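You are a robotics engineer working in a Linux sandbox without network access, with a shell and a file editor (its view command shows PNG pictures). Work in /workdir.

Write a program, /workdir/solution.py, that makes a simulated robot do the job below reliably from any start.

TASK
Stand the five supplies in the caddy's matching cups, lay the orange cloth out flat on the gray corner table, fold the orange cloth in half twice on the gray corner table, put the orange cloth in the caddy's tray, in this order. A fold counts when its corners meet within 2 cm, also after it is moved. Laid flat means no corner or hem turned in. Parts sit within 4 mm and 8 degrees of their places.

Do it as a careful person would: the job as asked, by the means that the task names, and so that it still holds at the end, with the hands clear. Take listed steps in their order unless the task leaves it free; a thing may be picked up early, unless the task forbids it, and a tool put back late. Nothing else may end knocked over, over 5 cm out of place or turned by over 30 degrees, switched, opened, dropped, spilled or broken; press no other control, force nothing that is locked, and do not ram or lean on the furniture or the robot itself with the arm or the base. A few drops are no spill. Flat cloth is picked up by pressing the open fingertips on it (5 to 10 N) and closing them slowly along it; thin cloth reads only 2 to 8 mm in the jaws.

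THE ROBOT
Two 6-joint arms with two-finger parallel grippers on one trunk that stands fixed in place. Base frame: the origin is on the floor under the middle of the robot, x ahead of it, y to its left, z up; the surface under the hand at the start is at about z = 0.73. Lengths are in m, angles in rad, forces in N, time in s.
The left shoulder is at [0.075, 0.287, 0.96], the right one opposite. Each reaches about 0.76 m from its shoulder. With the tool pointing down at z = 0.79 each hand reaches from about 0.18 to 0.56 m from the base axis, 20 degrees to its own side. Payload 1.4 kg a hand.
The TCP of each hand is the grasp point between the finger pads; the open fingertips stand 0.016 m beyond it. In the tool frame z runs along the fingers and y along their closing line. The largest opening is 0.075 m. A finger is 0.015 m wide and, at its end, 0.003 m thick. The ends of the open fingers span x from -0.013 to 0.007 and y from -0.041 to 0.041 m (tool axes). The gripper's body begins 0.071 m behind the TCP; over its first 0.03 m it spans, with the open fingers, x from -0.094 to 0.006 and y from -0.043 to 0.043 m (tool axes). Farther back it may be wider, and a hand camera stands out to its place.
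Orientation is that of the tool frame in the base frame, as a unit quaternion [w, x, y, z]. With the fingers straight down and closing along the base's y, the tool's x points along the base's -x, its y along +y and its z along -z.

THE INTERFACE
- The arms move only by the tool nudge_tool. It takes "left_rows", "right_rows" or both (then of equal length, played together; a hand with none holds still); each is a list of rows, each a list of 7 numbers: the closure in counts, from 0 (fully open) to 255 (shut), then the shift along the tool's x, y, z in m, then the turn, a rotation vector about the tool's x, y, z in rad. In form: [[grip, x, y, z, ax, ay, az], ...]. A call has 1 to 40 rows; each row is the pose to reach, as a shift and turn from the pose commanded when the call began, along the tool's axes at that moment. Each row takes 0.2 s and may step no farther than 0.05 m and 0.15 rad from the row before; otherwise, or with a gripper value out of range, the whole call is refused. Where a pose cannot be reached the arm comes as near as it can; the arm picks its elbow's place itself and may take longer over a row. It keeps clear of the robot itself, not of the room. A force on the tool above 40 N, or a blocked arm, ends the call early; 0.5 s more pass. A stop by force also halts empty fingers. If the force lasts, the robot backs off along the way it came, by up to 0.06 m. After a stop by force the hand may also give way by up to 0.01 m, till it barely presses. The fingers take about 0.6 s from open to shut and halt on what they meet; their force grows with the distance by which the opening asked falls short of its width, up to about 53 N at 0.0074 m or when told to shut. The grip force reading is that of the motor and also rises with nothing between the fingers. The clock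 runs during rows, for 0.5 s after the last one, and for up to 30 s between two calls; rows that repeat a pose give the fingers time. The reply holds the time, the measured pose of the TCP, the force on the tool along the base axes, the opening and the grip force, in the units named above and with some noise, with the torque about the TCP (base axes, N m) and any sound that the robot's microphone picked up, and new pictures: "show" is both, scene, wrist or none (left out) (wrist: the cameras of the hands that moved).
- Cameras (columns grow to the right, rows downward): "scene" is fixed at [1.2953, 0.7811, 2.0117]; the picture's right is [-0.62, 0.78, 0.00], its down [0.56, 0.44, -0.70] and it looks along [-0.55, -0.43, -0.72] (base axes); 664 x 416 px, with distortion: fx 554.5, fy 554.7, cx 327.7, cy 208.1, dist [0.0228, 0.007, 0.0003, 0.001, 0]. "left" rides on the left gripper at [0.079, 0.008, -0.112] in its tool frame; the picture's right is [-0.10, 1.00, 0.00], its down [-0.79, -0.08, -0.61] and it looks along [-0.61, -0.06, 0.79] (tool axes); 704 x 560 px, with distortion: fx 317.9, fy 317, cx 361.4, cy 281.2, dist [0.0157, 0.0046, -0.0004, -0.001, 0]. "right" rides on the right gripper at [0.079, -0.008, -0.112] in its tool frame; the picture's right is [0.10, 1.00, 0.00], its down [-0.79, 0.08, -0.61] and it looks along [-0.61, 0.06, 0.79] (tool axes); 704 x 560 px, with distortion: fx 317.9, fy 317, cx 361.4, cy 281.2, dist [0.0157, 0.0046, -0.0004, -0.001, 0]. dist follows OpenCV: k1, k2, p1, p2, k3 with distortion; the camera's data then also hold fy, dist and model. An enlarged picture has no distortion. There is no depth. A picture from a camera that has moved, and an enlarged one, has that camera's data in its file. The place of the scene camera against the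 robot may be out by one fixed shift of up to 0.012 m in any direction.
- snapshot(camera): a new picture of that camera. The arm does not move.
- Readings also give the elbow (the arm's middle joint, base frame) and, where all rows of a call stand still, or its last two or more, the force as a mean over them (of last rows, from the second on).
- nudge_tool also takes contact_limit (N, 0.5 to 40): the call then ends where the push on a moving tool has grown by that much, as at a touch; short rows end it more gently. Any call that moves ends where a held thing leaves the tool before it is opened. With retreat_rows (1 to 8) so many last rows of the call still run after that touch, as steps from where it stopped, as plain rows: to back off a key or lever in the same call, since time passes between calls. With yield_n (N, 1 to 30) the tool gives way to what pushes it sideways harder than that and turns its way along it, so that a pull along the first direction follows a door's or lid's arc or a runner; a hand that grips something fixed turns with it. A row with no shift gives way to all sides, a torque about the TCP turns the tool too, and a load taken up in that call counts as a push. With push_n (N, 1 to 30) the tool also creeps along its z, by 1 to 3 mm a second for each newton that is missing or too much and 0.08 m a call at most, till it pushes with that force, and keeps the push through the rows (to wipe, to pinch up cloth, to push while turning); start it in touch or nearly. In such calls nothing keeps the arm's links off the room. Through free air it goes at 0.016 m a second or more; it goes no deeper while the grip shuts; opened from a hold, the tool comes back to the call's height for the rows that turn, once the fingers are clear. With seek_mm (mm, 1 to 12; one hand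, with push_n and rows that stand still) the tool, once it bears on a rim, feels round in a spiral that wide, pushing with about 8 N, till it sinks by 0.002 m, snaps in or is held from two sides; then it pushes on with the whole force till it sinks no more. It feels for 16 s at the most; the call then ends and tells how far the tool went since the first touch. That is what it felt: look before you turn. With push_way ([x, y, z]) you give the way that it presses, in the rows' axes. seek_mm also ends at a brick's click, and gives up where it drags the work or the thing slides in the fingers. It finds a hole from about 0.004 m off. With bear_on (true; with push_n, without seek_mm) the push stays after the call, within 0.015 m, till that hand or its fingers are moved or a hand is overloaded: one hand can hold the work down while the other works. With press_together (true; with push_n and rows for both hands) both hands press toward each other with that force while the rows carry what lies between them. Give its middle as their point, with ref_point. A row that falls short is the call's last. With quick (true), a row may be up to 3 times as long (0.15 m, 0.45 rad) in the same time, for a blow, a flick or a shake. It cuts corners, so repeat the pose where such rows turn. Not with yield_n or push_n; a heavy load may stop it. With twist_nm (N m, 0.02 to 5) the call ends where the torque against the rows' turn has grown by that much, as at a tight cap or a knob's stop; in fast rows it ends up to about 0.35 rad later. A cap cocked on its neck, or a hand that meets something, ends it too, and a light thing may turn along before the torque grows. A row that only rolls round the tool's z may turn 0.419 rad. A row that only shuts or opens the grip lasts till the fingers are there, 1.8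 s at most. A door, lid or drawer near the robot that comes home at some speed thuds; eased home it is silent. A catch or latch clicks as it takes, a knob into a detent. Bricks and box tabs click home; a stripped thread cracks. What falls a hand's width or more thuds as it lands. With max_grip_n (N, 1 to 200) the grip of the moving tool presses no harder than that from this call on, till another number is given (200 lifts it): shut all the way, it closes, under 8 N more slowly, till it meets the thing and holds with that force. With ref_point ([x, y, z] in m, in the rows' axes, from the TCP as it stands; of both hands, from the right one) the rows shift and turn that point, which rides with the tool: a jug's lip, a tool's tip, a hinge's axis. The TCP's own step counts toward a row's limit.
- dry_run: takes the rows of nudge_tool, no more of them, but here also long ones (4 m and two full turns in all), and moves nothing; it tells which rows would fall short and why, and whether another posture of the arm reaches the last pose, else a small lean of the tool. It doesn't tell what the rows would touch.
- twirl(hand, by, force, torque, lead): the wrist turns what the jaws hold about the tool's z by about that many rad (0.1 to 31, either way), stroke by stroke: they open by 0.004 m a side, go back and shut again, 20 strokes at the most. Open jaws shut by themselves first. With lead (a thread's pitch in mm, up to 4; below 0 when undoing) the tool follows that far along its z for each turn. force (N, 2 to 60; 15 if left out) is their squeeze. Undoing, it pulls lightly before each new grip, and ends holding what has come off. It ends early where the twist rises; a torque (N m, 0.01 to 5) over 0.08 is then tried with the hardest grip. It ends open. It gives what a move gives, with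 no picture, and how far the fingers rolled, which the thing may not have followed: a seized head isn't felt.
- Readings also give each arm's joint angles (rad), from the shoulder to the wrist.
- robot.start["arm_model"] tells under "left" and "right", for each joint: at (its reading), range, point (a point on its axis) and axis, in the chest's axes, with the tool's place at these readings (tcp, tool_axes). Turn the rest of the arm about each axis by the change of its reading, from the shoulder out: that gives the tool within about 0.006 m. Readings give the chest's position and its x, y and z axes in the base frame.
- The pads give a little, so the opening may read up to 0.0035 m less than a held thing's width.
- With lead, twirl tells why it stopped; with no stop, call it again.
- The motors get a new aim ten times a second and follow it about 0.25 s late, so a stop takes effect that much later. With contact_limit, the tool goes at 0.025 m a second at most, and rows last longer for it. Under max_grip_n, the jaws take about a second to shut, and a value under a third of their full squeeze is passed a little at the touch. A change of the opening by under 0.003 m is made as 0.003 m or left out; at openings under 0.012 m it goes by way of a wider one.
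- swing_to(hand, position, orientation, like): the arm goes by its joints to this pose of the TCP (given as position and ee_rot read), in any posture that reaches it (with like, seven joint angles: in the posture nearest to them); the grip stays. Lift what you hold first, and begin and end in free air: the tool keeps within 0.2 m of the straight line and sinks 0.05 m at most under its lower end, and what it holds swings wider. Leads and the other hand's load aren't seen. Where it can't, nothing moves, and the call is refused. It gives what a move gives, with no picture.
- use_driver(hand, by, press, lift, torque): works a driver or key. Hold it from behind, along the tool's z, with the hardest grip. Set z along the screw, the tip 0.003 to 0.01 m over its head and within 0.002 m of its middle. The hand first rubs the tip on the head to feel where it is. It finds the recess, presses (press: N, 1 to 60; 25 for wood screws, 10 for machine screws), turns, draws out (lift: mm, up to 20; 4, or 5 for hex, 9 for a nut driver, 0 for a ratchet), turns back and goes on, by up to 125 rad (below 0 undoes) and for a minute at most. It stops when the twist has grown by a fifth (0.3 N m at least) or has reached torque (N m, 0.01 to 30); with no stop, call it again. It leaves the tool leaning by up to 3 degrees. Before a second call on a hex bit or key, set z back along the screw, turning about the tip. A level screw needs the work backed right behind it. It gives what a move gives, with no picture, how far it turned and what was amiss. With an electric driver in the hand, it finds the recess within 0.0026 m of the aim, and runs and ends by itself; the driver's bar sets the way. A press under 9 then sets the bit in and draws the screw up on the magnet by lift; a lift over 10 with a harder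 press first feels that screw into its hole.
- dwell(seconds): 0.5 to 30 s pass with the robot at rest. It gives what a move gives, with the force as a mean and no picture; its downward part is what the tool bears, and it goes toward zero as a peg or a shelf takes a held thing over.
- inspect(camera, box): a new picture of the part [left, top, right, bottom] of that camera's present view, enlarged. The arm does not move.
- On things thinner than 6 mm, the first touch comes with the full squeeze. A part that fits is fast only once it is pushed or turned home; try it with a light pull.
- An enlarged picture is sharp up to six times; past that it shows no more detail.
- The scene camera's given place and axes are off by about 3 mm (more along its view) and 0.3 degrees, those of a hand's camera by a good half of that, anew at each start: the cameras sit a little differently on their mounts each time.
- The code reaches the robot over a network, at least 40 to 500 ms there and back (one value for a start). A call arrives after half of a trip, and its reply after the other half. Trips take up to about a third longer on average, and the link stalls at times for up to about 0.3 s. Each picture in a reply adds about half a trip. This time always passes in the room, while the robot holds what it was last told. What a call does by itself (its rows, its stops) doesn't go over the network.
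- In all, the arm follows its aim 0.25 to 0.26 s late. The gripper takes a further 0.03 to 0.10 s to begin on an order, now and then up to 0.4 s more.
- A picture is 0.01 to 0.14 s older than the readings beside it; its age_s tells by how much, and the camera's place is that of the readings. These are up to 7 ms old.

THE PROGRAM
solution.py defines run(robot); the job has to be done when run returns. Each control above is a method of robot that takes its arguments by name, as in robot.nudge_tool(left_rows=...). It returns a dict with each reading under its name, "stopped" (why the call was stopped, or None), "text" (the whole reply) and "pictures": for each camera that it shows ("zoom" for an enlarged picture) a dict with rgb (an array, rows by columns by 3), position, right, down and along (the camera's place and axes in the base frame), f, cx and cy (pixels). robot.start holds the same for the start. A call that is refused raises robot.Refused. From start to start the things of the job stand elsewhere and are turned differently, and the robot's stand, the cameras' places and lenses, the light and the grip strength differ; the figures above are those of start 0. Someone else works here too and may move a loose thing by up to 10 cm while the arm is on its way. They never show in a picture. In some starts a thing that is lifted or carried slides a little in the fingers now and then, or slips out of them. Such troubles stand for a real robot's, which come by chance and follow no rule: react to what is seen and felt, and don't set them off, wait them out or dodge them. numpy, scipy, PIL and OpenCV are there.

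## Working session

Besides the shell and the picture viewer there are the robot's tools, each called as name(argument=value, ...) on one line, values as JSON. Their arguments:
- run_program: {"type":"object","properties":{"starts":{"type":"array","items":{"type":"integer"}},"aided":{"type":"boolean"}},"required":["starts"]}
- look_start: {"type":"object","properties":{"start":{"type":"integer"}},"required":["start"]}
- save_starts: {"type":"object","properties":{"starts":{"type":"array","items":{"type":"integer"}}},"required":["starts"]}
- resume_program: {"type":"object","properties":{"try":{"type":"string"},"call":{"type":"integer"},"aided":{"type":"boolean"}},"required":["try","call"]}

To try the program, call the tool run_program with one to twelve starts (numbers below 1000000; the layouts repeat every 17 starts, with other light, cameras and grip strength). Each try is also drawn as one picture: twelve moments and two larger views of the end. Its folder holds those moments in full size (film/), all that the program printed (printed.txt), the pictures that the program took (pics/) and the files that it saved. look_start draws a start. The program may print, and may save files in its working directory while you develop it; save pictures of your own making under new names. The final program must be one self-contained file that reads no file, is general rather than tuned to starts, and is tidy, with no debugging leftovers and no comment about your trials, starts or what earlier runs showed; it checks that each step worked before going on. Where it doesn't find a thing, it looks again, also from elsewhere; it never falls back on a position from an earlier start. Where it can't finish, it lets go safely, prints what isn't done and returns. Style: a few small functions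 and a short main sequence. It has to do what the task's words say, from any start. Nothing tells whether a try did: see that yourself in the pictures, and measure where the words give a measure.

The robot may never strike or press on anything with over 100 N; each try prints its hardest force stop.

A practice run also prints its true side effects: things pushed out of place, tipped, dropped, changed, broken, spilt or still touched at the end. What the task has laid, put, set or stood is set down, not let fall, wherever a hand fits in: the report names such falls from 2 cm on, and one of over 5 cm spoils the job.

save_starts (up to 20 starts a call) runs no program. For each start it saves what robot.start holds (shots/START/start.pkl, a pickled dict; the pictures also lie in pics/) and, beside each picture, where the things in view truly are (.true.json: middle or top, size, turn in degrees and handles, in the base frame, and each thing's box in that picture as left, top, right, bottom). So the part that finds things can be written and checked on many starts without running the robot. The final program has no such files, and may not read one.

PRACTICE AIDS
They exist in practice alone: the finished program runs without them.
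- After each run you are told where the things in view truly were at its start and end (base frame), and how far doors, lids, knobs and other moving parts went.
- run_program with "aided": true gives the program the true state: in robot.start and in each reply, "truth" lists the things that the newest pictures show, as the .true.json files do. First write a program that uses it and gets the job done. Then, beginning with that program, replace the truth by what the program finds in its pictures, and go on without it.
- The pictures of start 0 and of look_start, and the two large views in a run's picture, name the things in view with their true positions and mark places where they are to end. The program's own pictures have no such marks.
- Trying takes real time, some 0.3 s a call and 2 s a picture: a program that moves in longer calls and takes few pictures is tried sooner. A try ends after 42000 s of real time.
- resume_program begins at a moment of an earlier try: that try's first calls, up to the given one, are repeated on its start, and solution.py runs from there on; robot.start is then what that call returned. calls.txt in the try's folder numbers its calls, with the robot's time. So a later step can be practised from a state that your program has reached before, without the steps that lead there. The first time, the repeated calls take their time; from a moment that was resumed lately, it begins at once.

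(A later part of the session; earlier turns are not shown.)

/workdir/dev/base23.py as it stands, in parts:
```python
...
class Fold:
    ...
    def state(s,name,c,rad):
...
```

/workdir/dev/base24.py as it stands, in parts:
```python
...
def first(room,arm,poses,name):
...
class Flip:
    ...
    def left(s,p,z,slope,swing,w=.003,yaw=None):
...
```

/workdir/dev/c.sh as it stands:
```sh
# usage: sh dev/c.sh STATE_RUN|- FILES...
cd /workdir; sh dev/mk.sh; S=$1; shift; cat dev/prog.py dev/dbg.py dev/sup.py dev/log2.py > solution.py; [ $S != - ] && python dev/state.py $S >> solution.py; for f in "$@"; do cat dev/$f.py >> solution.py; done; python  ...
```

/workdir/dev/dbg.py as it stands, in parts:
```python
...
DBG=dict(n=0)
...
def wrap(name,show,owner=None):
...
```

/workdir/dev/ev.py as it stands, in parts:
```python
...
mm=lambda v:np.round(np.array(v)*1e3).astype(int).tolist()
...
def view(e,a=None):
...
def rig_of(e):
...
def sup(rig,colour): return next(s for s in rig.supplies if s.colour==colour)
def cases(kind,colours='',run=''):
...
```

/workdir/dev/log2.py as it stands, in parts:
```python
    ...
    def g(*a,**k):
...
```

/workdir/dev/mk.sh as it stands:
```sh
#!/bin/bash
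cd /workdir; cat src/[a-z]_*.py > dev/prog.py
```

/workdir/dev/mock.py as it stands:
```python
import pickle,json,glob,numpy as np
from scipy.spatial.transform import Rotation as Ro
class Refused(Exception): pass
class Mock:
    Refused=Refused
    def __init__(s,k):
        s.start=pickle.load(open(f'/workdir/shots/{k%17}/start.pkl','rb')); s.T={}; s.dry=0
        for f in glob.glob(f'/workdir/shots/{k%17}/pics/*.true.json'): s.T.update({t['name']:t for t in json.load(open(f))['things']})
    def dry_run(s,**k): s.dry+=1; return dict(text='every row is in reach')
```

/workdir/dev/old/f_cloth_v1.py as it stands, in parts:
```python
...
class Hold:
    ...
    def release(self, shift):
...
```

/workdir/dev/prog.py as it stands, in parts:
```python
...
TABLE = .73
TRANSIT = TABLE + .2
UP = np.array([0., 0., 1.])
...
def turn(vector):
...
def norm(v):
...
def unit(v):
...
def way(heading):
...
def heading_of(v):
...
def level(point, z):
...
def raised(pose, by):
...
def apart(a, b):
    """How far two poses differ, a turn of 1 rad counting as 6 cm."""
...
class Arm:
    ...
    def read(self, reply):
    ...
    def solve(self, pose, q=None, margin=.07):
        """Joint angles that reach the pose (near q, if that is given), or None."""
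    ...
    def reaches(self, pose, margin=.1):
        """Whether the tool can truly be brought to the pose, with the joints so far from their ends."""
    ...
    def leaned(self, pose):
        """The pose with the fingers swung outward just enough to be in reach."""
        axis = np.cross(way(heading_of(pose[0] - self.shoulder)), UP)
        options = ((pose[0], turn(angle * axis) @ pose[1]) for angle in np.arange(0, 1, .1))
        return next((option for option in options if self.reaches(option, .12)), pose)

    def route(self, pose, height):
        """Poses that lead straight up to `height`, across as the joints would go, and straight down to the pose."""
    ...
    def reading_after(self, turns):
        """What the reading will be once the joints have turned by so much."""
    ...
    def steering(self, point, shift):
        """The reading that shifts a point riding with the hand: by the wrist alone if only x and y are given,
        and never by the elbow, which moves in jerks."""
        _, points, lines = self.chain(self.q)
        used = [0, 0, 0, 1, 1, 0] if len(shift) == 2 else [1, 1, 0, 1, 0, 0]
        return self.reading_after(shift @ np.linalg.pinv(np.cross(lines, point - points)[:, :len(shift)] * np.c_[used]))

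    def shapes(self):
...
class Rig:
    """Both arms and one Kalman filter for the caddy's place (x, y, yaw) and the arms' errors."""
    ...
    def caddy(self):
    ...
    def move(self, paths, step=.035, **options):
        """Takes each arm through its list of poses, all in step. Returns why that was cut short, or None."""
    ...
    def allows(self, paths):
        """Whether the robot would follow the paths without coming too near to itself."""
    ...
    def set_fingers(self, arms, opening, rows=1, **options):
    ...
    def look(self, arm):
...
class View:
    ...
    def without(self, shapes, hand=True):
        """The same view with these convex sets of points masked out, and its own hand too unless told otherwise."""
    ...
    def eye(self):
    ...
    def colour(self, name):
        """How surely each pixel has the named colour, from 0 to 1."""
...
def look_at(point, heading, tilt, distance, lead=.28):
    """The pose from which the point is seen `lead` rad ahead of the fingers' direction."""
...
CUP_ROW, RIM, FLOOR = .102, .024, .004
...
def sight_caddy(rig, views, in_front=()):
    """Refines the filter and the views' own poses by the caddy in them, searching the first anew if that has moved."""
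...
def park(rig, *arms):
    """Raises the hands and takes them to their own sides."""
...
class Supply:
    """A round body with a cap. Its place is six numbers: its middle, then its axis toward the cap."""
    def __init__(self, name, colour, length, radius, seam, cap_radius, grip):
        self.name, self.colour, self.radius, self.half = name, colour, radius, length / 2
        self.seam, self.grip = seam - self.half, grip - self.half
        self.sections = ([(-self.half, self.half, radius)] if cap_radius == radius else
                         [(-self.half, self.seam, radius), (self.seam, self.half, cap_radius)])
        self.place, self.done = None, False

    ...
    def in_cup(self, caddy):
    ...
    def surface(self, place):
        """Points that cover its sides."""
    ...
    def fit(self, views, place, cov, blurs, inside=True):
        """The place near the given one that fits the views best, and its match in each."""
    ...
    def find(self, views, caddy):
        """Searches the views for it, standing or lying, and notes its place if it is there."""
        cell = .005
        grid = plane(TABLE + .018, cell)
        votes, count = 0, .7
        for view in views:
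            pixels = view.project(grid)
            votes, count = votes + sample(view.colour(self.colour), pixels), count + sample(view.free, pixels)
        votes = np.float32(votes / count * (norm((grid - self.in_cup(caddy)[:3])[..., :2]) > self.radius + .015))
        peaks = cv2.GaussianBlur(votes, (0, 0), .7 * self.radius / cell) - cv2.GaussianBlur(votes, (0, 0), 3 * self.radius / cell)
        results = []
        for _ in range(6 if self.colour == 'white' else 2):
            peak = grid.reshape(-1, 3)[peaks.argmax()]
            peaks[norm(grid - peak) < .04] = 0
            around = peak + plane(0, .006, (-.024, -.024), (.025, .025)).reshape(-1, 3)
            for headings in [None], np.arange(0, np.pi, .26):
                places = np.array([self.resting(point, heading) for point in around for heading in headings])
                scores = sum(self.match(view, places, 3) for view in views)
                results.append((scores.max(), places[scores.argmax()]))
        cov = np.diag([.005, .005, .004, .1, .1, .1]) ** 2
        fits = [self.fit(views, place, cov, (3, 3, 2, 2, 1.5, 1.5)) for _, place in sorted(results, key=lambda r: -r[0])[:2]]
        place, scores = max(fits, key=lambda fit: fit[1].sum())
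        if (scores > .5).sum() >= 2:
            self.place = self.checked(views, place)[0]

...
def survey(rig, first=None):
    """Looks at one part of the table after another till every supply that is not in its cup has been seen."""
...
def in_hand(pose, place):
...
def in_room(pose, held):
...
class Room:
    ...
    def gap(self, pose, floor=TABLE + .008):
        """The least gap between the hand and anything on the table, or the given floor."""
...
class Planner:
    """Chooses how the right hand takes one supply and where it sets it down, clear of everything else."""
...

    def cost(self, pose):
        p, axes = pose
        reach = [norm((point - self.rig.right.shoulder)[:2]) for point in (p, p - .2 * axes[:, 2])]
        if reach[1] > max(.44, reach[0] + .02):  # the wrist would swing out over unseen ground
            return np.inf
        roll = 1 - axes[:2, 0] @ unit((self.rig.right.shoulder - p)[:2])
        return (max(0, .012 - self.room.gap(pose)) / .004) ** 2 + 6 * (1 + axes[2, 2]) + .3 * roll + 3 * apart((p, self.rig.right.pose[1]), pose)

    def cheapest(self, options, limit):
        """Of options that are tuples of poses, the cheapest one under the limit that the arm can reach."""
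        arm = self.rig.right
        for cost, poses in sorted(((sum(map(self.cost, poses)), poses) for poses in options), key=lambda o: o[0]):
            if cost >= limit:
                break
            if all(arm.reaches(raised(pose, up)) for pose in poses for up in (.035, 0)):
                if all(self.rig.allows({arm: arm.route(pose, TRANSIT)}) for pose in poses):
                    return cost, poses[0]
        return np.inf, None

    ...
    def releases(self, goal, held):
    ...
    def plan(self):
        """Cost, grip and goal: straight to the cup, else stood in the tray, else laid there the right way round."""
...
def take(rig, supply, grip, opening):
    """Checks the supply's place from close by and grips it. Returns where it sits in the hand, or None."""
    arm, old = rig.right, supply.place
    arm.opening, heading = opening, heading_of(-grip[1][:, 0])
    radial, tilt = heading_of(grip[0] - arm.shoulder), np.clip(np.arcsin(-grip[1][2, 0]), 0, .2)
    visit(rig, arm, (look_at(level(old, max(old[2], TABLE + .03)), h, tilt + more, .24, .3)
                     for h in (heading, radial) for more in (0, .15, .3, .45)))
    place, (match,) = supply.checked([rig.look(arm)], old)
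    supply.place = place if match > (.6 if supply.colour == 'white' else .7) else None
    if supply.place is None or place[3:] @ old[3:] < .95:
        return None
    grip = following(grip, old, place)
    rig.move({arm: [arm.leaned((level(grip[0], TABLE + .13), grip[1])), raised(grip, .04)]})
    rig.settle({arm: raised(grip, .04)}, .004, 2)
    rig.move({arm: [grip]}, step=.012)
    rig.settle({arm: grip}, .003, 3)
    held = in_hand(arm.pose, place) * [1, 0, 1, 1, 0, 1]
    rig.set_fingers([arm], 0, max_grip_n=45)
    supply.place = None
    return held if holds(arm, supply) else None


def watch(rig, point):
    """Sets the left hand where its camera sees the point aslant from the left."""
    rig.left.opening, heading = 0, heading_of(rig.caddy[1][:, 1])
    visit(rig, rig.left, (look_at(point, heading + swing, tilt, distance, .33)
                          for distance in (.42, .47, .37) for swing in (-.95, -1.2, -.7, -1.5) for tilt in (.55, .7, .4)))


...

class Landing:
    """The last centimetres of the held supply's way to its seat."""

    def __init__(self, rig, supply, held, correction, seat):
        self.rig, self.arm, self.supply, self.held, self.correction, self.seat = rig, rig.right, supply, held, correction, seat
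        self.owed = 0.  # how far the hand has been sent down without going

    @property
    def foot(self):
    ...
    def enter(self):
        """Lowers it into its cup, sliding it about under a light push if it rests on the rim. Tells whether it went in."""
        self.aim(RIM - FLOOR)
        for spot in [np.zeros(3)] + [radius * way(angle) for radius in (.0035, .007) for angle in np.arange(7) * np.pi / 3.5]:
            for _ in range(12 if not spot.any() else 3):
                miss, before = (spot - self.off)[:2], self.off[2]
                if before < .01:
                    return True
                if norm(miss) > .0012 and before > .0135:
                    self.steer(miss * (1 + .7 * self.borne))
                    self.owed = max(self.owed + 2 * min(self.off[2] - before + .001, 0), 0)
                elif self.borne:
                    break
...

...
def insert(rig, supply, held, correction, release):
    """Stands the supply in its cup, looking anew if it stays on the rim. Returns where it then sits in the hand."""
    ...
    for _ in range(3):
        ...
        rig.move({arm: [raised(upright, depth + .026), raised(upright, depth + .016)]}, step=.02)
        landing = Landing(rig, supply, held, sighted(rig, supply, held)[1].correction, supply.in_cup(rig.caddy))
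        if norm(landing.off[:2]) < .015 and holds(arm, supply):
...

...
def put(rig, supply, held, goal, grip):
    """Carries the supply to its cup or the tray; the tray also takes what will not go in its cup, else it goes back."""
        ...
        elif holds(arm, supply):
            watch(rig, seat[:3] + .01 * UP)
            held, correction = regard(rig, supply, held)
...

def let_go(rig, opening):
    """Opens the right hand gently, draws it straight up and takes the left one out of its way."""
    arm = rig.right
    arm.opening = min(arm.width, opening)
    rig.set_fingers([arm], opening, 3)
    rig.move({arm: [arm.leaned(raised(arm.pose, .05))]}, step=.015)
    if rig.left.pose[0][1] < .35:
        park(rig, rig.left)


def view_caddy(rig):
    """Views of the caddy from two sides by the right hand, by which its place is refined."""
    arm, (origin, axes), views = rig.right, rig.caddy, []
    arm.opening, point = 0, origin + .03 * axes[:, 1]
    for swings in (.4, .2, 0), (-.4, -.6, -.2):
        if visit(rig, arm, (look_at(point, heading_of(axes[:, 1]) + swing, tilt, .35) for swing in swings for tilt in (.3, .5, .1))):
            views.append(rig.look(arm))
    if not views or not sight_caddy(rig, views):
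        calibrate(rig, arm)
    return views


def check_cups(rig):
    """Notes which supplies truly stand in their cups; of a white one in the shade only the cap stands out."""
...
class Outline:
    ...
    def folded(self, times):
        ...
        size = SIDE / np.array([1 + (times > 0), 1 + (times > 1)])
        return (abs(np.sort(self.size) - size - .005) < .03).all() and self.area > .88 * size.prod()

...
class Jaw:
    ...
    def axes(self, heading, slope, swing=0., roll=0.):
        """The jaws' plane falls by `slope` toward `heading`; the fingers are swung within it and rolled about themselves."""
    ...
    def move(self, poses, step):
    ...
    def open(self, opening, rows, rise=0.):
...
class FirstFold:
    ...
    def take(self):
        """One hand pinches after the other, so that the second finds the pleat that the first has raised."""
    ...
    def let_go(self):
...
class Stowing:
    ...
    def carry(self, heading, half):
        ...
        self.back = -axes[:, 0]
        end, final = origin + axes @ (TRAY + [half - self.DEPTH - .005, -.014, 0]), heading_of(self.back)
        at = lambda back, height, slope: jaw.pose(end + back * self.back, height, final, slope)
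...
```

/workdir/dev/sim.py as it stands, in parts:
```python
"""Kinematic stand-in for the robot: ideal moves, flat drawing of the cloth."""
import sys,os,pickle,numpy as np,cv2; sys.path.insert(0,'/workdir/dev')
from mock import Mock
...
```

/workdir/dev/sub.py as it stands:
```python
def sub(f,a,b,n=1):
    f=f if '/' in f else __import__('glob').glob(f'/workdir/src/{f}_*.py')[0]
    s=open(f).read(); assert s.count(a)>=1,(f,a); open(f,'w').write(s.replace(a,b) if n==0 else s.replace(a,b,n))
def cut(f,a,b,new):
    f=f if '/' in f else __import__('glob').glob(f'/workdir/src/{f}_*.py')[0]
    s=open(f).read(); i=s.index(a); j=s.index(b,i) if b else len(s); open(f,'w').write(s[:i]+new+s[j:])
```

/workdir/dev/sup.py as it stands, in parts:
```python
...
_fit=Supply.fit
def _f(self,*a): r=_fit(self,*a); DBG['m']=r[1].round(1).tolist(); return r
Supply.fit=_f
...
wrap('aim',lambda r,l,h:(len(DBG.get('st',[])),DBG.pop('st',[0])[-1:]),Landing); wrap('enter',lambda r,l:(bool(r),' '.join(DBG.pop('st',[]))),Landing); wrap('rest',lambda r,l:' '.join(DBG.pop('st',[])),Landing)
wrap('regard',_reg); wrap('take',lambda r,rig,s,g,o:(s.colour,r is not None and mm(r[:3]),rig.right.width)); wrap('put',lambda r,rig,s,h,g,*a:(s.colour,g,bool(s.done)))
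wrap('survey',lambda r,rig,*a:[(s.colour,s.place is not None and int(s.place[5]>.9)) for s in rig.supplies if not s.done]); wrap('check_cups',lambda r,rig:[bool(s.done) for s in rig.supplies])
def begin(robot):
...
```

```bash
cd /workdir/runs; awk '$1<730' 039_start298/log.txt | cut -c1-170; echo; awk '$1<570' 039_start407/log.txt | cut -c1-150 | grep -v " aim "
```

```text
71 survey [('blue',1),('yellow',1),('red',1),('white',0),('purple',1)]
91 take ('blue',[3,0,10],0.0195)
106 regard blue held[3,1,9] 9 corr[1,1,1] off[0,6,60] m[0.9,0.4] err[1,1,1] tilt 1/1
115 aim (2,['0,0,25/1'])
125 enter (True,'-2,0,19/1 W-2,-1,19/0 -2,-1,19/4 W-1,-1,19/3 W-1,-1,19/4 W3,1,19/3 W2,0,18/1 0,-1,8/2')
131 rest 1,0,2/2 2,0,1/2 2,0,1/3 2,0,1/2
131 put ('blue','cup',True)
152 take ('yellow',[3,0,18],0.041)
166 regard yellow held[2,1,22] 8 corr[0,1,0] off[-1,-1,54] m[1.0,0.8] err[0,0,0] tilt 1/1
177 aim (3,['0,0,23/0'])
184 enter (True,'3,1,21/-0 W0,0,19/-1 0,0,17/1 1,0,12/0 0,0,4/0')
188 rest 0,0,1/0 0,0,1/2 0,0,1/3 0,0,1/0
188 put ('yellow','cup',True)
209 take ('red',[0,0,24],0.015)
223 regard red held[-2,0,24] -0 corr[0,0,0] off[1,1,61] m[0.7,0.6] err[1,-1,2] tilt 1/1
233 aim (2,['0,0,25/0'])
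238 enter (True,'2,0,21/2 W1,0,20/-0 1,0,19/3 -1,-1,10/0 -1,-2,4/-0')
244 rest -1,-2,2/2 -1,-1,2/2 -1,-1,2/4 -1,-1,2/0
244 put ('red','cup',True)
265 take ('purple',[0,0,30],0.024)
279 regard purple held[-2,0,28] -1 corr[0,0,-1] off[2,2,60] m[0.9,0.6] err[0,0,2] tilt 1/0
289 aim (2,['-2,0,26/-1'])
300 enter (True,'W2,2,24/-0 4,3,23/1 W-1,-1,20/-1 -1,-2,16/0 W0,-1,16/0 1,-1,15/1 W-1,-1,12/0 0,0,10/-0 0,0,5/2')
305 rest 0,-1,2/1 0,0,1/4 0,-1,1/5 -1,0,2/2
305 put ('purple','cup',True)
330 take ('white',[15,0,2],0.0333)
348 rest 0,1,4/0 0,0,0/-0 0,0,-2/4 -1,1,-2/6 -1,0,-1/-1
348 put ('white','lay',False)
369 take ('white',[-11,0,16],0.0333)
383 regard white held[-11,3,14] -43 corr[2,1,0] off[-131,-142,58] m[0.5,0.1] err[0,-2,3] tilt 3/2
394 rest 0,-1,5/1 0,-1,3/2 0,-1,2/4 -1,-1,2/4 0,-1,3/1
394 put ('white','stand',False)
412 take ('white',[-1,0,19],0.0336)
422 regard white held[-6,1,22] 1 corr[1,-1,-2] off[0,0,51] m[0.0,0.3] err[2,3,-4] tilt 2/1
433 aim (3,['1,1,27/0'])
441 enter (False,'W2,0,26/0 -1,-2,22/-0 W0,-2,20/-2 1,1,18/1 W-2,-1,15/-1 -1,-2,13/1 -1,-1,13/4')
445 regard white held[-6,1,22] 1 corr[1,0,-2] off[-3,-2,55] m[0.0,0.3] err[2,3,-4] tilt 2/1
457 aim (4,['1,0,26/-0'])
463 enter (True,'-2,-1,20/0 W-2,-2,18/-1 0,0,15/-0 1,1,11/0 0,0,4/1')
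471 rest 0,1,1/0 0,1,-1/0 1,1,-4/-0 0,1,-5/1 1,2,-5/3 0,1,-4/-0
471 put ('white','cup',True)
485 check_cups [True,False,True,False,False]
584 survey [('yellow',0),('white',0),('purple',1)]
606 take ('purple',[3,0,46],0.025)
609 MOVE r fell short
615 regard purple held[0,0,48] 1 corr[1,-1,1] off[0,-2,17] m[0.6,0.4] err[-1,-1,0] tilt 2/3
621 aim (0,[0])
647 enter (True,'0,-1,18/-0 1,-1,17/6 W1,-1,17/4 1,-1,17/3 W1,-1,17/5 W2,-2,17/6 W2,-1,17/3 W2,-2,17/5 W2,1,17/8 W2,1,17/5 W2,2,17/7 W1,3,17/9 W1,4,16/5 W1,4,17/8 W-2,8,1
652 rest -1,-6,0/3 -1,-7,0/1 -1,-6,0/4 -1,-7,0/0
652 put ('purple','cup',True)
671 take ('white',False,0.0522)
715 survey [('yellow',0),('white',0)]

83 survey [('blue',1),('yellow',1),('red',1),('white',1),('purple',1)]
126 take ('blue',[-2,0,3],0.0198)
142 regard blue held[-4,1,-1] -2 corr[0,1,0] off[3,3,67] m[1.0,0.2] err[2,0,0] tilt 5/5
164 enter (True,'W-3,0,21/-0 -1,-2,20/2 W0,0,20/0 1,-1,16/0 W1,0,16/2 0,0,13/2 -1,0,4/-0')
172 rest 0,0,3/1 -1,0,0/1 0,1,0/2 0,1,0/3 -1,1,1/1
172 put ('blue','cup',True)
196 take ('yellow',[4,0,15],0.0403)
210 regard yellow held[6,1,14] 15 corr[-1,-1,-1] off[-2,-2,56] m[1.0,0.6] err[1,0,0] tilt 1/0
229 enter (True,'-1,0,20/0 0,0,17/1 0,1,12/-0 1,1,9/1')
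236 rest -1,0,1/1 0,0,1/1 0,0,1/0 1,1,1/6 1,1,2/2
236 put ('yellow','cup',True)
263 take ('red',[10,0,22],0.0146)
279 regard red held[10,1,19] 25 corr[1,0,-1] off[5,-4,55] m[0.4,0.6] err[0,-1,1] tilt 5/4
328 enter (True,'W2,-1,25/0 3,-1,23/2 W-2,0,20/-0 0,-1,19/3 W0,-1,18/2 1,0,18/5 W2,0,18/1 2,1,18/2 W3,2,18/3 W3,1,18/3 W3,2,18/7 W3,2,17/6 W3,2,18/6 W
331 rest 5,-6,-1/4 4,-7,2/-0
331 put ('red','cup',True)
351 take ('white',False,0.0518)
384 survey [('white',1),('purple',1)]
399 take ('white',False,0.0515)
434 survey [('white',0),('purple',1)]
456 take ('purple',[-7,0,31],0.0239)
470 regard purple held[-7,1,27] -13 corr[0,0,1] off[-137,-88,63] m[1.0,0.5] err[0,0,1] tilt 1/1
483 rest -3,0,4/0 -2,0,2/1 -2,0,1/1 -2,0,1/3 -2,0,1/2
483 put ('purple','cup',False)
509 take ('purple',[-4,0,29],0.0236)
523 regard purple held[-1,0,27] -12 corr[0,-1,1] off[4,1,60] m[1.1,0.5] err[0,1,2] tilt 4/4
542 enter (True,'-1,0,19/1 1,1,18/1 W0,-1,14/-1 -1,0,9/-0')
550 rest -2,1,2/0 -1,2,2/1 -2,1,1/2 -1,1,1/3 -2,1,1/-0
550 put ('purple','cup',True)
```

```bash
cd /workdir; cat > /tmp/e3.py <<'E'
import sys; sys.path.insert(0,'/workdir/dev')
from sub import *
sub('e',"(abs(np.sort(self.size) - size - .005) < .03).all() and self.area > .88 * size.prod()","(abs(np.sort(self.size) - size) < .033).all() and self.area > .84 * size.prod()")
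sub('g',"half - self.DEPTH - .005,","half - self.DEPTH - .002,")
sub('a',"""        options = ((pose[0], turn(angle * axis) @ pose[1]) for angle in np.arange(0, 1, .1))
        return next((option for option in options if self.reaches(option, .12)), pose)""",
"""        options = [(pose[0], turn(angle * axis) @ pose[1]) for angle in np.arange(0, 1, .1)]
        return next((option for margin in (.12, .03) for option in options if self.reaches(option, margin)), pose)""")
sub('a',"""        return self.reading_after(shift @ np.linalg.pinv(np.cross(lines, point - points)[:, :len(shift)] * np.c_[used]))""",
"""        turns = shift @ np.linalg.pinv(np.cross(lines, point - points)[:, :len(shift)] * np.c_[used])
        return self.reading_after(turns / max(1, abs(turns).max() / .05))""")
sub('b',"""        votes = np.float32(votes / count * (norm((grid - self.in_cup(caddy)[:3])[..., :2]) > self.radius + .015))
""","""        searched = (norm((grid - self.in_cup(caddy)[:3])[..., :2]) > self.radius + .015) & (norm(grid - views[0].arm.shoulder) < .66)
        votes = np.float32(votes / count * searched)
""")
sub('b',"if (scores > .5).sum() >= 2:","if (scores > .55).sum() >= 2:")
sub('b',"self.place, self.done = None, False","self.place, self.done, self.doubts = None, False, 0")
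sub('d',"(.6 if supply.colour == 'white' else .7)","(.47 if supply.colour == 'white' else .57)")
cut('d','def watch(','class Landing','''def watch(rig, release):
    """Sets the left hand where its camera sees the right one's work aslant from the left, and leaves it room for that."""
    (left, right), heading = rig.arms, heading_of(rig.caddy[1][:, 1])
    left.opening = 0
    for distance, swing, tilt in itertools.product((.42, .47, .37), (-.95, -1.2, -.7, -1.5), (.55, .7, .4)):
        pose = look_at(level(release[0], TABLE + .05), heading + swing, tilt, distance, .33)
        path = left.reaches(pose, .07) and left.route(pose, TRANSIT)
        if path and rig.allows({left: path + [pose], right: [right.pose] * len(path) + [release]}):
            rig.move({left: path}, step=.045)
            return


def sighted(rig, supply, place):
    """The views of the carrying and the watching hand, with their poses refined by the caddy, and what hides the place from the latter."""
    side, own = rig.look(rig.left), rig.look(rig.right)
    rig.cov[:3, :3] += np.diag([.002, .002, .01]) ** 2  # a touch shifts the caddy
    sight_caddy(rig, [side, own], [supply.surface(place)])
    others = [s.surface(s.in_cup(rig.caddy)) for s in rig.supplies if s.done and s is not supply]
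    return own, side, rig.right.shapes() + [points for points in others if norm(points.mean(0) - side.eye) < norm(place[:3] - side.eye)]


def regard(rig, supply, held):
    """Looks at the supply in the hand with both cameras. Returns where it now sits and the correction of the hand's pose."""
    own, side, in_front = sighted(rig, supply, in_room(rig.right.pose, held))
    views, fits = [own.without([], hand=False), side.without(in_front)], []
    for wide in .6, 2.5:
        spread = np.kron(np.eye(2), own.pose[1]) * [.003 * wide, .0015, .005 * wide, .06 * wide, .015, .06 * wide]
        place, matches = supply.fit(views, in_room(own.pose, held), spread @ spread.T, (6, 4, 4, 3, 2, 2), inside=False)
        fits.append((matches.sum() - .05 * wide, in_hand(own.pose, place)))
    return max(fits, key=lambda fit: fit[0])[1], own.correction


''')
sub('d',"sighted(rig, supply, held)[1].correction, supply.in_cup(rig.caddy))","sighted(rig, supply, in_room(arm.pose, held))[0].correction, supply.in_cup(rig.caddy))")
sub('d',"watch(rig, seat[:3] + .01 * UP)","watch(rig, release)")
sub('d',"if before < .01:","if before < .0065:")
sub('d',"if norm(miss) > .0012 and before > .0135:","if norm(miss) > .0012 and (before > .0135 or self.borne):")
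cut('d','def let_go(','def view_caddy','''def let_go(rig, opening):
    """Opens the right hand gently and draws it straight up."""
    arm = rig.right
    arm.opening = min(arm.width, opening)
    rig.set_fingers([arm], opening, 3)
    rig.move({arm: [arm.leaned(raised(arm.pose, up)) for up in (.05, .09)]}, step=.017)


def check_cup(rig, supply):
    """Looks whether the supply truly stands in its cup; if not, it is to be taken again."""
    own, side, in_front = sighted(rig, supply, supply.in_cup(rig.caddy))
    seat = supply.in_cup(rig.caddy)
    body = supply.surface(seat)
    cup = body[body[:, 2] < TABLE + RIM]
    views = own.without([cup]), side.without(in_front + [cup])
    fits = [supply.fit(views, seat + [0, 0, up, 0, 0, 0], np.diag([.003, .003, .003, lean, lean, .01]) ** 2, (4, 3, 3, 2, 2))
            for up, lean in ((0, .02), (.016, .12))]
    seated, aloft = (matches.sum() for _, matches in fits)
    if supply.doubts < 2 and (aloft > seated + .3 or seated < .3):
        supply.done, supply.place, supply.doubts = False, fits[1][0] if aloft > .8 else None, supply.doubts + 1


''')
cut('d','def check_cups(',None,'''def next_plan(rig):
    """Grip, goal and planner of the supply to be taken next, the standing and easy ones first."""
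    plans = []
    for supply in sorted((s for s in rig.supplies if not s.done and s.place is not None), key=lambda s: s.place[5] < .9):
        planner = Planner(rig, supply)
        plans.append((*planner.plan(), planner))
        if plans[-1][0] < 5:
            break
    return min(plans, key=lambda plan: plan[0], default=[None] * 4)[1:]


def stand_supplies(rig):
    """Brings every supply to its cup."""
    last_seen, stuck = None, 0
    for _ in range(20):
        waiting = [s for s in rig.supplies if not s.done]
        if not waiting or stuck == 2:
            break
        if stuck or any(s.place is None for s in waiting):
            survey(rig, last_seen)
        grip, goal, planner = next_plan(rig)
        stuck = 0 if grip else stuck + 1
        if not grip:
            park(rig, rig.right)
            continue
        supply, last_seen = planner.supply, planner.supply.place[:3]
        held = take(rig, supply, grip, planner.opening)
        if held is not None:
            put(rig, supply, held, goal, rig.right.pose)
        let_go(rig, planner.opening)
        if supply.done:
            check_cup(rig, supply)
        if rig.left.pose[0][1] < .35:
            park(rig, rig.left)
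    park(rig, rig.right)
''')
E
python /tmp/e3.py; sh dev/mk.sh; cat dev/sim.py | head -60; grep -n "view_caddy" src/*.py
```

```text
"""Kinematic stand-in for the robot: ideal moves, flat drawing of the cloth."""
import sys,os,pickle,numpy as np,cv2; sys.path.insert(0,'/workdir/dev')
from mock import Mock
from scipy.spatial.transform import Rotation as Ro
class Sim(Mock):
    def __init__(s,k,M):
        super().__init__(k); s.M=M; s.r={a:b for a,b in s.start.items() if a!='pictures'}; s.arms={d:M.Arm(d,s.start,np.zeros(12)) for d in('left','right')}
        s.mount={d:(s.start['pictures'][d],a.reading) for d,a in s.arms.items()}; s.poly=np.array(s.T['orange cloth']['own_corners']); s.poly[:,2]=.732; s.short=[]
    def nudge_tool(s,show=None,**k):
        M=s.M; pics={}
        for d,a in s.arms.items():
            if d+'_rows' not in k: continue
            p,R=a.reading; rows=np.array(k[d+'_rows']); st=np.diff(np.r_[np.zeros((1,6)),rows[:,1:]],axis=0); assert len(rows)<=40 and M.norm(st[:,:3]).max()<.0501
            for row in rows:
                pose=p+R@row[1:4],R@M.turn(row[4:]); q=a.solve(pose,a.q,0)
                if q is None: s.short.append((d,pose[0].round(3).tolist(),round(s.r['t']))); q=a.solve(pose,None,0)
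                if q is not None: a.q=q
            a.reading=pose; x,y,z,w=Ro.from_matrix(pose[1]).as_quat(); J=np.zeros(7); J[a.JOINTS]=a.q
            s.r.update({d+'_position':pose[0],d+'_ee_rot':[w,x,y,z],d+'_joint angles':J,d+'_width':max(.002,.075*(1-row[0]/255))}); a.read(s.r)
            if show:
                c,(p0,R0)=s.mount[d]; W=lambda pose:pose[1]@R0.T; pic=dict(c,position=pose[0]+W(pose)@(c['position']-p0),**{n:W(pose)@c[n] for n in('right','down','along')}); pic.pop('dist',0)
                t=a.pose; H,Wd=c['rgb'].shape[:2]; u,v=np.meshgrid(np.arange(Wd),np.arange(H)); ray=(pic['along']+((u-c['cx'])/c['f'])[...,None]*pic['right']+((v-c['cy'])/c['f'])[...,None]*pic['down'])@(W(t)@W(pose).T).T
                e=t[0]+W(t)@(c['position']-p0); G=e+ray*((.732-e[2])/np.minimum(ray[...,2:],-.01)); sg=np.array([np.cross(b-a_,G-a_)[...,2] for a_,b in zip(s.poly,np.roll(s.poly,-1,0))])
                im=np.full((H,Wd,3),150,np.uint8); im[(sg>0).all(0)|(sg<0).all(0)]=(240,130,30); pic['rgb']=im; pics[d]=pic
        s.r['t']+=.5+.2*len(rows); return dict(s.r,stopped=None,text='',pictures=pics,truth=[])
    def snapshot(s,camera): return dict(truth=[dict(name='orange cloth',own_corners=s.poly,lies_open=1,top_z=.73)],pictures=s.start['pictures'])
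    def inspect(s,**k): return dict(truth=s.snapshot(0)['truth'],pictures=dict(zoom=dict(rgb=np.zeros((4,4,3),np.uint8))))
def setup(k):
    os.makedirs(f'/tmp/sim_start{k}',exist_ok=True); os.chdir(f'/tmp/sim_start{k}'); os.system('rm -f *'); import importlib.util as I
    sp=I.spec_from_file_location('sol','/workdir/solution.py'); M=I.module_from_spec(sp); sp.loader.exec_module(M); S=Sim(k,M); M.dump=lambda *a,**k:0
    def begin(robot):
        rig=M.Rig(robot); g=S.T['green caddy']; rig.state[:3]=*g['centre'][:2],np.radians(g['yaw']); rig.set_fingers(rig.arms,0); M.park(rig,*rig.arms); return rig
    M.begin=begin; slide=M.slide; drape=M.drape
    def t(rig,cloth,goal,yaw): slide(rig,cloth,goal,yaw); S.poly=M.level(goal,.732)+(S.poly-S.poly.mean(0))@M.turn((yaw-cloth.yaw)*M.UP).T
    def rect(r,l,v): S.poly=np.array([r,l,l+v,r+v]); S.poly[:,2]=.732
    def d(rig,cloth,*a):
        h=drape(rig,cloth,*a); mid=np.mean(h.ends,0); w=cloth.sides[1]/2; rect(mid+[-.14,-w,0],mid+[-.14,w,0],np.array([.145,0,0])); return h
    def fan(rig,name,c):
        M.log(name); o,a=rig.caddy
        return (o+a@[.065,-.095,0],M.unit(a@[1,-1,0])) if name in('tray','last') else (S.poly[0]*1,M.unit(np.array([-1.,-1,0])))
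    M.fan=fan; M.slide=t; M.drape=d; M.Rig.press=lambda *a:None
    return M,S
if __name__=='__main__':
    for k in map(int,sys.argv[1:]):
        M,S=setup(k); M.run(S); L=open('log.txt').read().split('\n')[:-1]; print(k,k%17,L[-1].split()[1],'t',round(S.r['t']),'short',S.short[:1],len(S.short),[l[4:] for l in L if 'None' in l or 'no tray' in l],flush=True)
src/d_supplies.py:210:def view_caddy(rig):
src/g_fold.py:269:        view_caddy(rig)
src/g_fold.py:274:        packet, (origin, axes) = Outline(view_caddy(rig), TABLE + FLOOR + .01), rig.caddy
```

```bash
cd /workdir; cat > /tmp/e4.py <<'E'
import sys; sys.path.insert(0,'/workdir/dev')
from sub import *
s=open('src/d_supplies.py').read(); i=s.index('def view_caddy'); j=s.index('def next_plan'); f=s[i:j]
open('src/d_supplies.py','w').write(s[:i]+s[j:]); open('src/a_base.py','a').write('\n\n'+f.rstrip('\n')+'\n')
E
python /tmp/e4.py; sh dev/mk.sh; cat > dev/y16.py <<'E'
import sys; sys.path.insert(0,'/workdir/dev')
from mock import Mock
import prog as M, numpy as np, time
np.set_printoptions(precision=2,suppress=True,linewidth=200)
D=[]
for k in map(int,sys.argv[1:]):
    S=Mock(k); rig=M.Rig(S); rig.allows=lambda p:True; g=S.T['green caddy']; rig.state[:3]=*g['centre'][:2],np.radians(g['yaw']); arm=rig.right
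    for s in rig.supplies:
        t=S.T[s.name]; s.place=np.r_[t['centre'],M.way(np.radians(t['yaw']+90)) if t['tilt']>60 else M.UP]
    o=[]; t0=time.time()
    for _ in range(14):
        grip,goal,pl=M.next_plan(rig)
        if not grip: break
        s=pl.supply; held=M.in_hand(grip,s.place); c,rel=pl.cheapest(pl.releases(goal,held),99); q=arm.solve(rel,margin=0); q2=arm.solve(M.raised(rel,.05),margin=0)
        o.append(f"{s.colour[0]}:{goal[0]} a{np.degrees(np.arctan2(-held[3],-held[5])):.0f} e{q[2]:.2f} p{q[3]:.2f} g{pl.room.gap(rel)*1e3:.0f}/{pl.room.gap(grip)*1e3:.0f}")
        D.append((q[2],M.norm(rel[0]-.22*rel[1][:,2]-arm.points[1]),M.norm(rel[0]-.24*rel[1][:,2]-arm.shoulder-.04*M.UP),M.norm(rel[0]-.22*rel[1][:,2]-arm.shoulder)))
        s.place=M.in_room(rel,held); s.done=goal=='cup'
    print(k,all(s.done for s in rig.supplies),' | '.join(o),'%.0fs'%(time.time()-t0),flush=True)
D=np.array(sorted(D)); np.set_printoptions(precision=3); print(D[:40:3]); print(arm.points[:2])
E
python dev/y16.py $(seq 0 16)
```

```text
0 True b:c a-0 e1.31 p0.91 g12/54 | y:c a9 e1.38 p0.73 g10/11 | r:c a-0 e1.45 p0.89 g10/33 | p:c a-0 e0.83 p1.20 g11/45 | w:s a-41 e1.53 p1.23 g12/13 | w:c a9 e0.94 p1.01 g13/52 4s
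1 True b:c a9 e0.88 p0.98 g12/43 | y:c a9 e1.00 p0.96 g11/28 | r:c a-0 e1.03 p1.09 g11/49 | w:c a9 e0.85 p1.06 g31/21 | p:c a-0 e0.73 p1.25 g13/50 3s
2 True b:c a-0 e1.18 p0.97 g12/54 | y:c a-0 e1.42 p0.85 g11/14 | r:c a-0 e1.58 p0.83 g10/24 | w:c a-0 e1.32 p0.96 g35/16 | p:c a-0 e1.46 p0.91 g15/81 2s
3 True y:c a9 e1.78 p0.58 g11/15 | r:c a-0 e1.61 p0.82 g12/15 | p:c a-0 e1.53 p0.88 g11/45 | b:s a-41 e1.96 p0.93 g13/5 | b:c a0 e1.57 p0.79 g12/40 | w:l a90 e2.36 p0.38 g31/27 | w:s a-41 e1.77 p1.22 g12/17 | w:c a0 e1.51 p0.88 g15/54 6s
4 True b:c a-0 e0.77 p1.18 g13/54 | y:c a17 e0.83 p0.93 g11/47 | r:c a26 e0.87 p1.01 g9/67 | w:s a-46 e1.33 p1.26 g14/19 | w:c a26 e0.98 p0.70 g29/67 | p:l a90 e1.70 p0.66 g25/22 | p:s a-46 e1.33 p1.27 g19/17 | p:c a34 e0.67 p1.14 g12/67 6s
5 True b:c a-0 e1.32 p0.91 g12/18 | y:c a-0 e1.27 p0.92 g11/17 | r:c a-0 e1.51 p0.86 g10/57 | p:c a-0 e1.09 p1.08 g11/81 | w:l a90 e2.17 p0.46 g31/27 | w:s a-46 e1.61 p1.24 g14/12 | w:c a-0 e0.91 p1.16 g11/40 4s
6 True b:c a-0 e1.22 p0.96 g12/54 | y:c a9 e1.10 p0.87 g10/40 | r:c a-0 e1.10 p1.05 g9/71 | p:c a9 e0.68 p1.23 g11/74 | w:s a-41 e1.45 p1.08 g12/13 | w:c a26 e1.07 p0.64 g12/44 2s
7 True b:c a-0 e1.01 p1.06 g12/15 | y:c a-0 e1.04 p1.03 g10/37 | r:c a-0 e1.30 p0.96 g10/31 | w:c a-0 e0.78 p1.22 g35/17 | p:c a-0 e1.07 p1.09 g11/81 2s
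8 True y:c a9 e1.67 p0.60 g10/48 | r:c a-0 e1.65 p0.80 g11/28 | w:c a-0 e1.14 p1.04 g35/72 | p:c a-0 e1.51 p0.89 g12/81 | b:s a-41 e1.77 p1.09 g13/5 | b:c a0 e1.68 p0.74 g12/31 3s
9 True b:c a-0 e0.97 p1.08 g12/48 | y:c a9 e1.31 p0.80 g10/44 | r:c a-0 e1.29 p0.96 g10/71 | p:c a-0 e0.93 p1.16 g11/75 | w:l a90 e2.15 p0.47 g31/27 | w:s a-46 e1.51 p1.27 g18/14 | w:c a-0 e0.84 p1.19 g17/38 3s
10 True b:c a-0 e1.30 p0.92 g12/48 | y:c a9 e1.52 p0.70 g11/31 | r:c a-0 e1.56 p0.84 g10/70 | p:c a-0 e1.12 p1.07 g11/75 | w:l a90 e2.34 p0.39 g22/27 | w:s a-46 e1.52 p1.33 g17/23 | w:c a0 e1.01 p1.11 g15/43 4s
11 True b:c a-0 e1.68 p0.74 g12/32 | y:c a9 e1.80 p0.56 g11/19 | r:c a9 e1.86 p0.70 g10/13 | w:c a-0 e1.31 p0.97 g35/76 | p:s a-46 e1.69 p1.29 g19/14 | p:c a-0 e1.65 p0.83 g12/51 2s
12 True b:c a17 e0.93 p0.86 g13/12 | y:c a17 e0.96 p0.87 g13/24 | r:c a-0 e0.65 p1.27 g11/20 | w:c a17 e0.88 p0.88 g32/52 | p:c a-0 e0.76 p1.24 g18/81 2s
13 True y:c a-0 e1.45 p0.84 g11/49 | r:c a-0 e1.44 p0.89 g14/52 | w:c a-0 e1.26 p0.99 g35/53 | p:c a-0 e1.48 p0.90 g14/75 | b:s a-46 e1.77 p1.06 g5/11 | b:c a0 e1.41 p0.87 g12/28 2s
14 True b:c a-0 e1.62 p0.77 g12/29 | y:c a-0 e1.53 p0.80 g11/47 | r:c a-0 e1.74 p0.76 g11/18 | w:c a-0 e1.19 p1.02 g35/17 | p:c a-0 e1.61 p0.85 g15/75 2s
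15 True b:c a-0 e0.95 p1.09 g12/32 | y:c a9 e1.18 p0.84 g11/22 | r:c a-0 e1.22 p1.00 g11/47 | p:c a-0 e0.72 p1.26 g11/74 | w:l a104 e1.98 p0.58 g26/25 | w:s a-46 e1.54 p1.20 g15/17 | w:c a9 e0.82 p1.09 g18/38 3s
16 True b:c a-0 e0.73 p1.19 g13/54 | y:c a17 e0.63 p1.04 g12/12 | r:c a26 e0.84 p0.99 g9/29 | w:c a26 e0.85 p0.73 g26/44 | p:c a43 e0.77 p0.97 g9/68 4s
[[0.626 0.492 0.5   0.506]
 [0.679 0.5   0.51  0.514]
 [0.734 0.521 0.537 0.539]
 [0.773 0.503 0.516 0.519]
 [0.827 0.481 0.485 0.491]
 [0.842 0.472 0.478 0.482]
 [0.869 0.488 0.5   0.505]
 [0.905 0.457 0.466 0.47 ]
 [0.94  0.454 0.463 0.47 ]
 [0.972 0.448 0.46  0.463]
 [1.014 0.448 0.459 0.463]
 [1.041 0.449 0.458 0.461]
 [1.094 0.438 0.45  0.454]
 [1.12  0.432 0.445 0.449]]
[[ 0.06  -0.3    0.919]
 [ 0.076 -0.312  0.96 ]]
```

```bash
cd /workdir; cat > /tmp/e5.py <<'E'
import sys; sys.path.insert(0,'/workdir/dev')
from sub import *
cut('c',"    def cost(self, pose):","    def cheapest",'''    def cost(self, pose):
        """Grows as the hand comes near things, leans, rolls or has far to go, and as the arm stretches."""
        (p, axes), arm = pose, self.rig.right
        wrist = p - .2 * axes[:, 2] - arm.shoulder
        if norm(wrist[:2]) > max(.44, norm((p - arm.shoulder)[:2]) + .02):  # it would swing out over unseen ground
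            return np.inf
        near, stretch = max(0, .012 - self.room.gap(pose)) / .004, np.clip((norm(wrist) - .465) / .01, 0, 7)
        roll = 1 - axes[:2, 0] @ unit((arm.shoulder - p)[:2])
        return near ** 2 + stretch + 6 * (1 + axes[2, 2]) + .3 * roll + 3 * apart((p, arm.pose[1]), pose)

''')
E
python /tmp/e5.py; sh dev/mk.sh; python dev/y16.py $(seq 0 16) | head -17
```

```text
0 True b:c a-0 e1.31 p0.91 g12/54 | y:c a9 e1.38 p0.73 g10/11 | r:c a-0 e1.45 p0.89 g10/33 | p:c a9 e1.17 p0.90 g12/51 | w:s a-41 e1.53 p1.23 g12/13 | w:c a9 e0.94 p1.01 g13/52 4s
1 True b:c a17 e1.19 p0.73 g13/28 | y:c a17 e1.24 p0.73 g13/19 | r:c a26 e1.20 p0.85 g7/25 | w:c a17 e1.20 p0.72 g32/20 | p:c a17 e1.11 p0.95 g12/48 3s
2 True b:c a-0 e1.18 p0.97 g12/54 | y:c a-0 e1.42 p0.85 g11/14 | r:c a-0 e1.58 p0.83 g10/24 | w:c a-0 e1.32 p0.96 g35/16 | p:c a-0 e1.46 p0.91 g15/81 2s
3 True y:c a9 e1.78 p0.58 g11/15 | r:c a-0 e1.61 p0.82 g12/15 | p:c a-0 e1.53 p0.88 g11/45 | b:s a-41 e1.96 p0.93 g13/5 | b:c a0 e1.57 p0.79 g12/40 | w:l a90 e2.35 p0.38 g26/27 | w:s a-41 e1.77 p1.22 g12/17 | w:c a0 e1.51 p0.88 g15/54 8s
4 True b:c a26 e1.21 p0.58 g12/32 | y:c a26 e1.17 p0.59 g12/45 | r:c a34 e1.23 p0.63 g7/65 | w:s a-46 e1.33 p1.26 g14/19 | w:c a26 e1.03 p0.64 g26/67 | p:l a90 e1.71 p0.66 g25/22 | p:s a-46 e1.33 p1.27 g19/17 | p:c a34 e1.01 p0.80 g5/67 6s
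5 True b:c a-0 e1.32 p0.91 g12/18 | y:c a-0 e1.27 p0.92 g11/17 | r:c a-0 e1.51 p0.86 g10/57 | p:c a-0 e1.09 p1.08 g11/81 | w:l a90 e2.18 p0.46 g31/27 | w:s a-46 e1.61 p1.24 g14/12 | w:c a-0 e0.91 p1.16 g11/40 4s
6 True b:c a-0 e1.22 p0.96 g12/54 | y:c a9 e1.10 p0.87 g10/40 | r:c a-0 e1.10 p1.05 g9/71 | p:c a17 e1.06 p0.80 g14/73 | w:s a-41 e1.45 p1.08 g12/13 | w:c a26 e1.07 p0.64 g12/44 2s
7 True b:c a-0 e1.01 p1.06 g12/15 | y:c a-0 e1.04 p1.03 g10/37 | r:c a-0 e1.30 p0.96 g10/31 | w:c a9 e1.09 p0.94 g34/13 | p:c a9 e1.23 p0.99 g14/80 2s
8 True y:c a9 e1.67 p0.60 g10/48 | r:c a-0 e1.65 p0.80 g11/28 | w:c a-0 e1.14 p1.04 g35/72 | p:c a-0 e1.51 p0.89 g12/81 | b:s a-41 e1.77 p1.09 g13/5 | b:c a0 e1.68 p0.74 g12/31 3s
9 True b:c a-0 e0.97 p1.08 g12/48 | y:c a9 e1.31 p0.80 g10/44 | r:c a-0 e1.29 p0.96 g10/71 | p:c a9 e1.22 p0.90 g11/74 | w:l a104 e2.14 p0.51 g29/25 | w:s a-46 e1.51 p1.27 g18/14 | w:c a9 e1.14 p0.93 g14/39 5s
10 True b:c a-0 e1.30 p0.92 g12/48 | y:c a9 e1.52 p0.70 g11/31 | r:c a-0 e1.56 p0.84 g10/70 | p:c a-0 e1.12 p1.07 g11/75 | w:l a90 e2.34 p0.39 g31/27 | w:s a-46 e1.52 p1.33 g17/23 | w:c a0 e1.01 p1.11 g15/43 3s
11 True b:c a-0 e1.68 p0.74 g12/32 | y:c a9 e1.80 p0.56 g11/19 | r:c a9 e1.86 p0.70 g10/13 | w:c a-0 e1.31 p0.97 g35/76 | p:s a-46 e1.69 p1.29 g19/14 | p:c a-0 e1.65 p0.83 g12/51 2s
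12 True b:c a17 e0.98 p0.78 g11/12 | y:c a26 e1.20 p0.63 g13/29 | w:c a26 e1.23 p0.55 g29/20 | p:c a17 e0.74 p1.13 g12/37 | r:c a26 e1.11 p0.77 g6/67 3s
13 True y:c a-0 e1.45 p0.84 g11/49 | r:c a-0 e1.44 p0.89 g14/52 | w:c a9 e1.51 p0.74 g34/51 | p:c a-0 e1.48 p0.90 g14/75 | b:s a-46 e1.77 p1.06 g5/11 | b:c a0 e1.41 p0.87 g12/28 2s
14 True b:c a-0 e1.62 p0.77 g12/29 | y:c a-0 e1.53 p0.80 g11/47 | r:c a-0 e1.74 p0.76 g11/18 | w:c a-0 e1.19 p1.02 g35/17 | p:c a-0 e1.61 p0.85 g15/75 2s
15 True b:c a-0 e0.95 p1.09 g12/32 | y:c a9 e1.18 p0.84 g11/22 | r:c a9 e1.27 p0.96 g11/49 | p:c a9 e1.00 p0.99 g14/71 | w:l a104 e1.97 p0.59 g29/25 | w:s a-46 e1.54 p1.20 g15/17 | w:c a17 e1.13 p0.81 g14/38 3s
16 True b:c a26 e1.21 p0.54 g11/24 | y:c a26 e1.16 p0.53 g10/19 | w:c a34 e1.21 p0.39 g26/16 | r:c a34 e1.22 p0.58 g6/65 | p:c a43 e1.15 p0.57 g5/68 5sException ignored on flushing sys.stdout:
BrokenPipeError: [Errno 32] Broken pipe
```

```bash
cd /workdir; python - <<'E'
import sys; sys.path.insert(0,'/workdir/dev')
from sub import *
sub('/workdir/dev/sup.py',"wrap('check_cups',lambda r,rig:[bool(s.done) for s in rig.supplies])","""
def _cc(r,rig,s):
    t=DBG['T'].get(s.name); k=DBG['T'].get('green caddy'); o=t and k and (mm(t['centre']-s.in_cup((level(k['centre'],TABLE),turn(np.radians(k['yaw'])*UP)))[:3]),t['tilt'])
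    return s.colour,bool(s.done),DBG['ms'][-2:],o
wrap('check_cup',_cc)""")
sub('/workdir/dev/sup.py',"def _f(self,*a): r=_fit(self,*a); DBG['m']=r[1].round(1).tolist(); return r","def _f(self,*a,**k): r=_fit(self,*a,**k); DBG['m']=r[1].round(1).tolist(); DBG['ms']=DBG.get('ms',[])[-1:]+[r[1].round(2).tolist()]; return r")
sub('/workdir/dev/sup.py',"r is not None and mm(r[:3]),rig.right.width))","r is not None and mm(r[:3]),rig.right.width,DBG['m']))")
E
echo "DBG['cap']=1400" > dev/exp31.py; echo "stand_supplies=skip_supplies" >/dev/null; sh dev/c.sh - exp31; cat > dev/y17.py <<'E'
from ev import *
fit=M.Supply.fit; LOG=[]
def f(self,*a,**k): r=fit(self,*a,**k); LOG.append(r); return r
M.Supply.fit=f
n=0
for c in cases('regard','pw'):
    if c['t']>480: continue
    rig=rig_of(c['es'][1]); vs=dict(left=view(c['es'][0],rig.left),right=view(c['es'][1],rig.right)); rig.look=lambda a:vs[a.side]; row=[]
    for s in [s for s in rig.supplies if s.done]:
        LOG.clear(); M.check_cup(rig,s); row.append(f"{s.colour[0]}{int(s.done)}{(LOG[0][1]*10).round().astype(int)}{(LOG[1][1]*10).round().astype(int)}"); s.done=True
    print(c['run'][9:],int(c['t']),*row,flush=True); n+=1
    if n>13: break
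E
time python dev/y17.py; python dev/sim2.py 1 12 16
```

```text
undefined STATE in resumed
1 293 b1[0 9][0 9] y1[3 8][3 7] r1[ 0 11][ 0 11]
1 360 b1[ 0 10][ 0 10] y1[3 8][4 5] r1[ 0 11][ 0 11] w1[3 6][3 6]
25 198 y1[6 9][4 6] r1[11  9][11  7]
25 244 y0[3 5][6 5] r1[10 10][ 9 10] w1[8 7][8 7]
4 309 b1[10  0][10  0] y1[8 5][6 4] r1[12  0][12  0]
4 346 b1[0 8][0 8] y1[5 9][5 9] r1[ 0 12][-2 12]
4 437 b1[10  0][10  0] y1[6 6][4 3] r1[12  0][12  0] w1[3 5][3 3]
4 474 b1[0 9][0 9] y1[6 7][2 5] r1[ 0 12][ 0 12] w1[0 8][-1  8]
224 288 y1[3 6][4 4] r1[ 5 10][ 5 10]
224 430 y1[6 0][4 0] r1[11  0][11  0] p1[10  0][9 0]
224 479 y1[5 7][5 5] r1[ 0 10][ 0 11] p1[8 6][5 3]
261 259 b1[6 9][6 9] y1[4 8][7 7] r1[11 11][10 10]
261 386 b1[7 7][8 5] y1[8 8][5 8] r1[12 10][ 8 10] p1[11  9][11  9]
261 434 b1[0 6][0 7] y1[0 8][0 8] r1[ 0 11][ 0 11] p1[9 5][9 4]
Done.
1 284 [] [] [] slides 8 ['r4 r4', '', '']    2.0  supplies []
Done.
12 284 [] [] [] slides 8 ['r4 r4', '', '']    2.0  supplies []
Done.
16 285 [] [] [] slides 8 ['r4 r4', '', '']    2.0  supplies []
real	0m53.888s
user	0m54.309s
sys	0m0.682s
```

```bash
cd /workdir; sed -i 's/aloft > seated + .3 or/aloft > seated + .4 or/' src/d_supplies.py; sh dev/c.sh - exp31
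```

```text
undefined STATE in resumed
```

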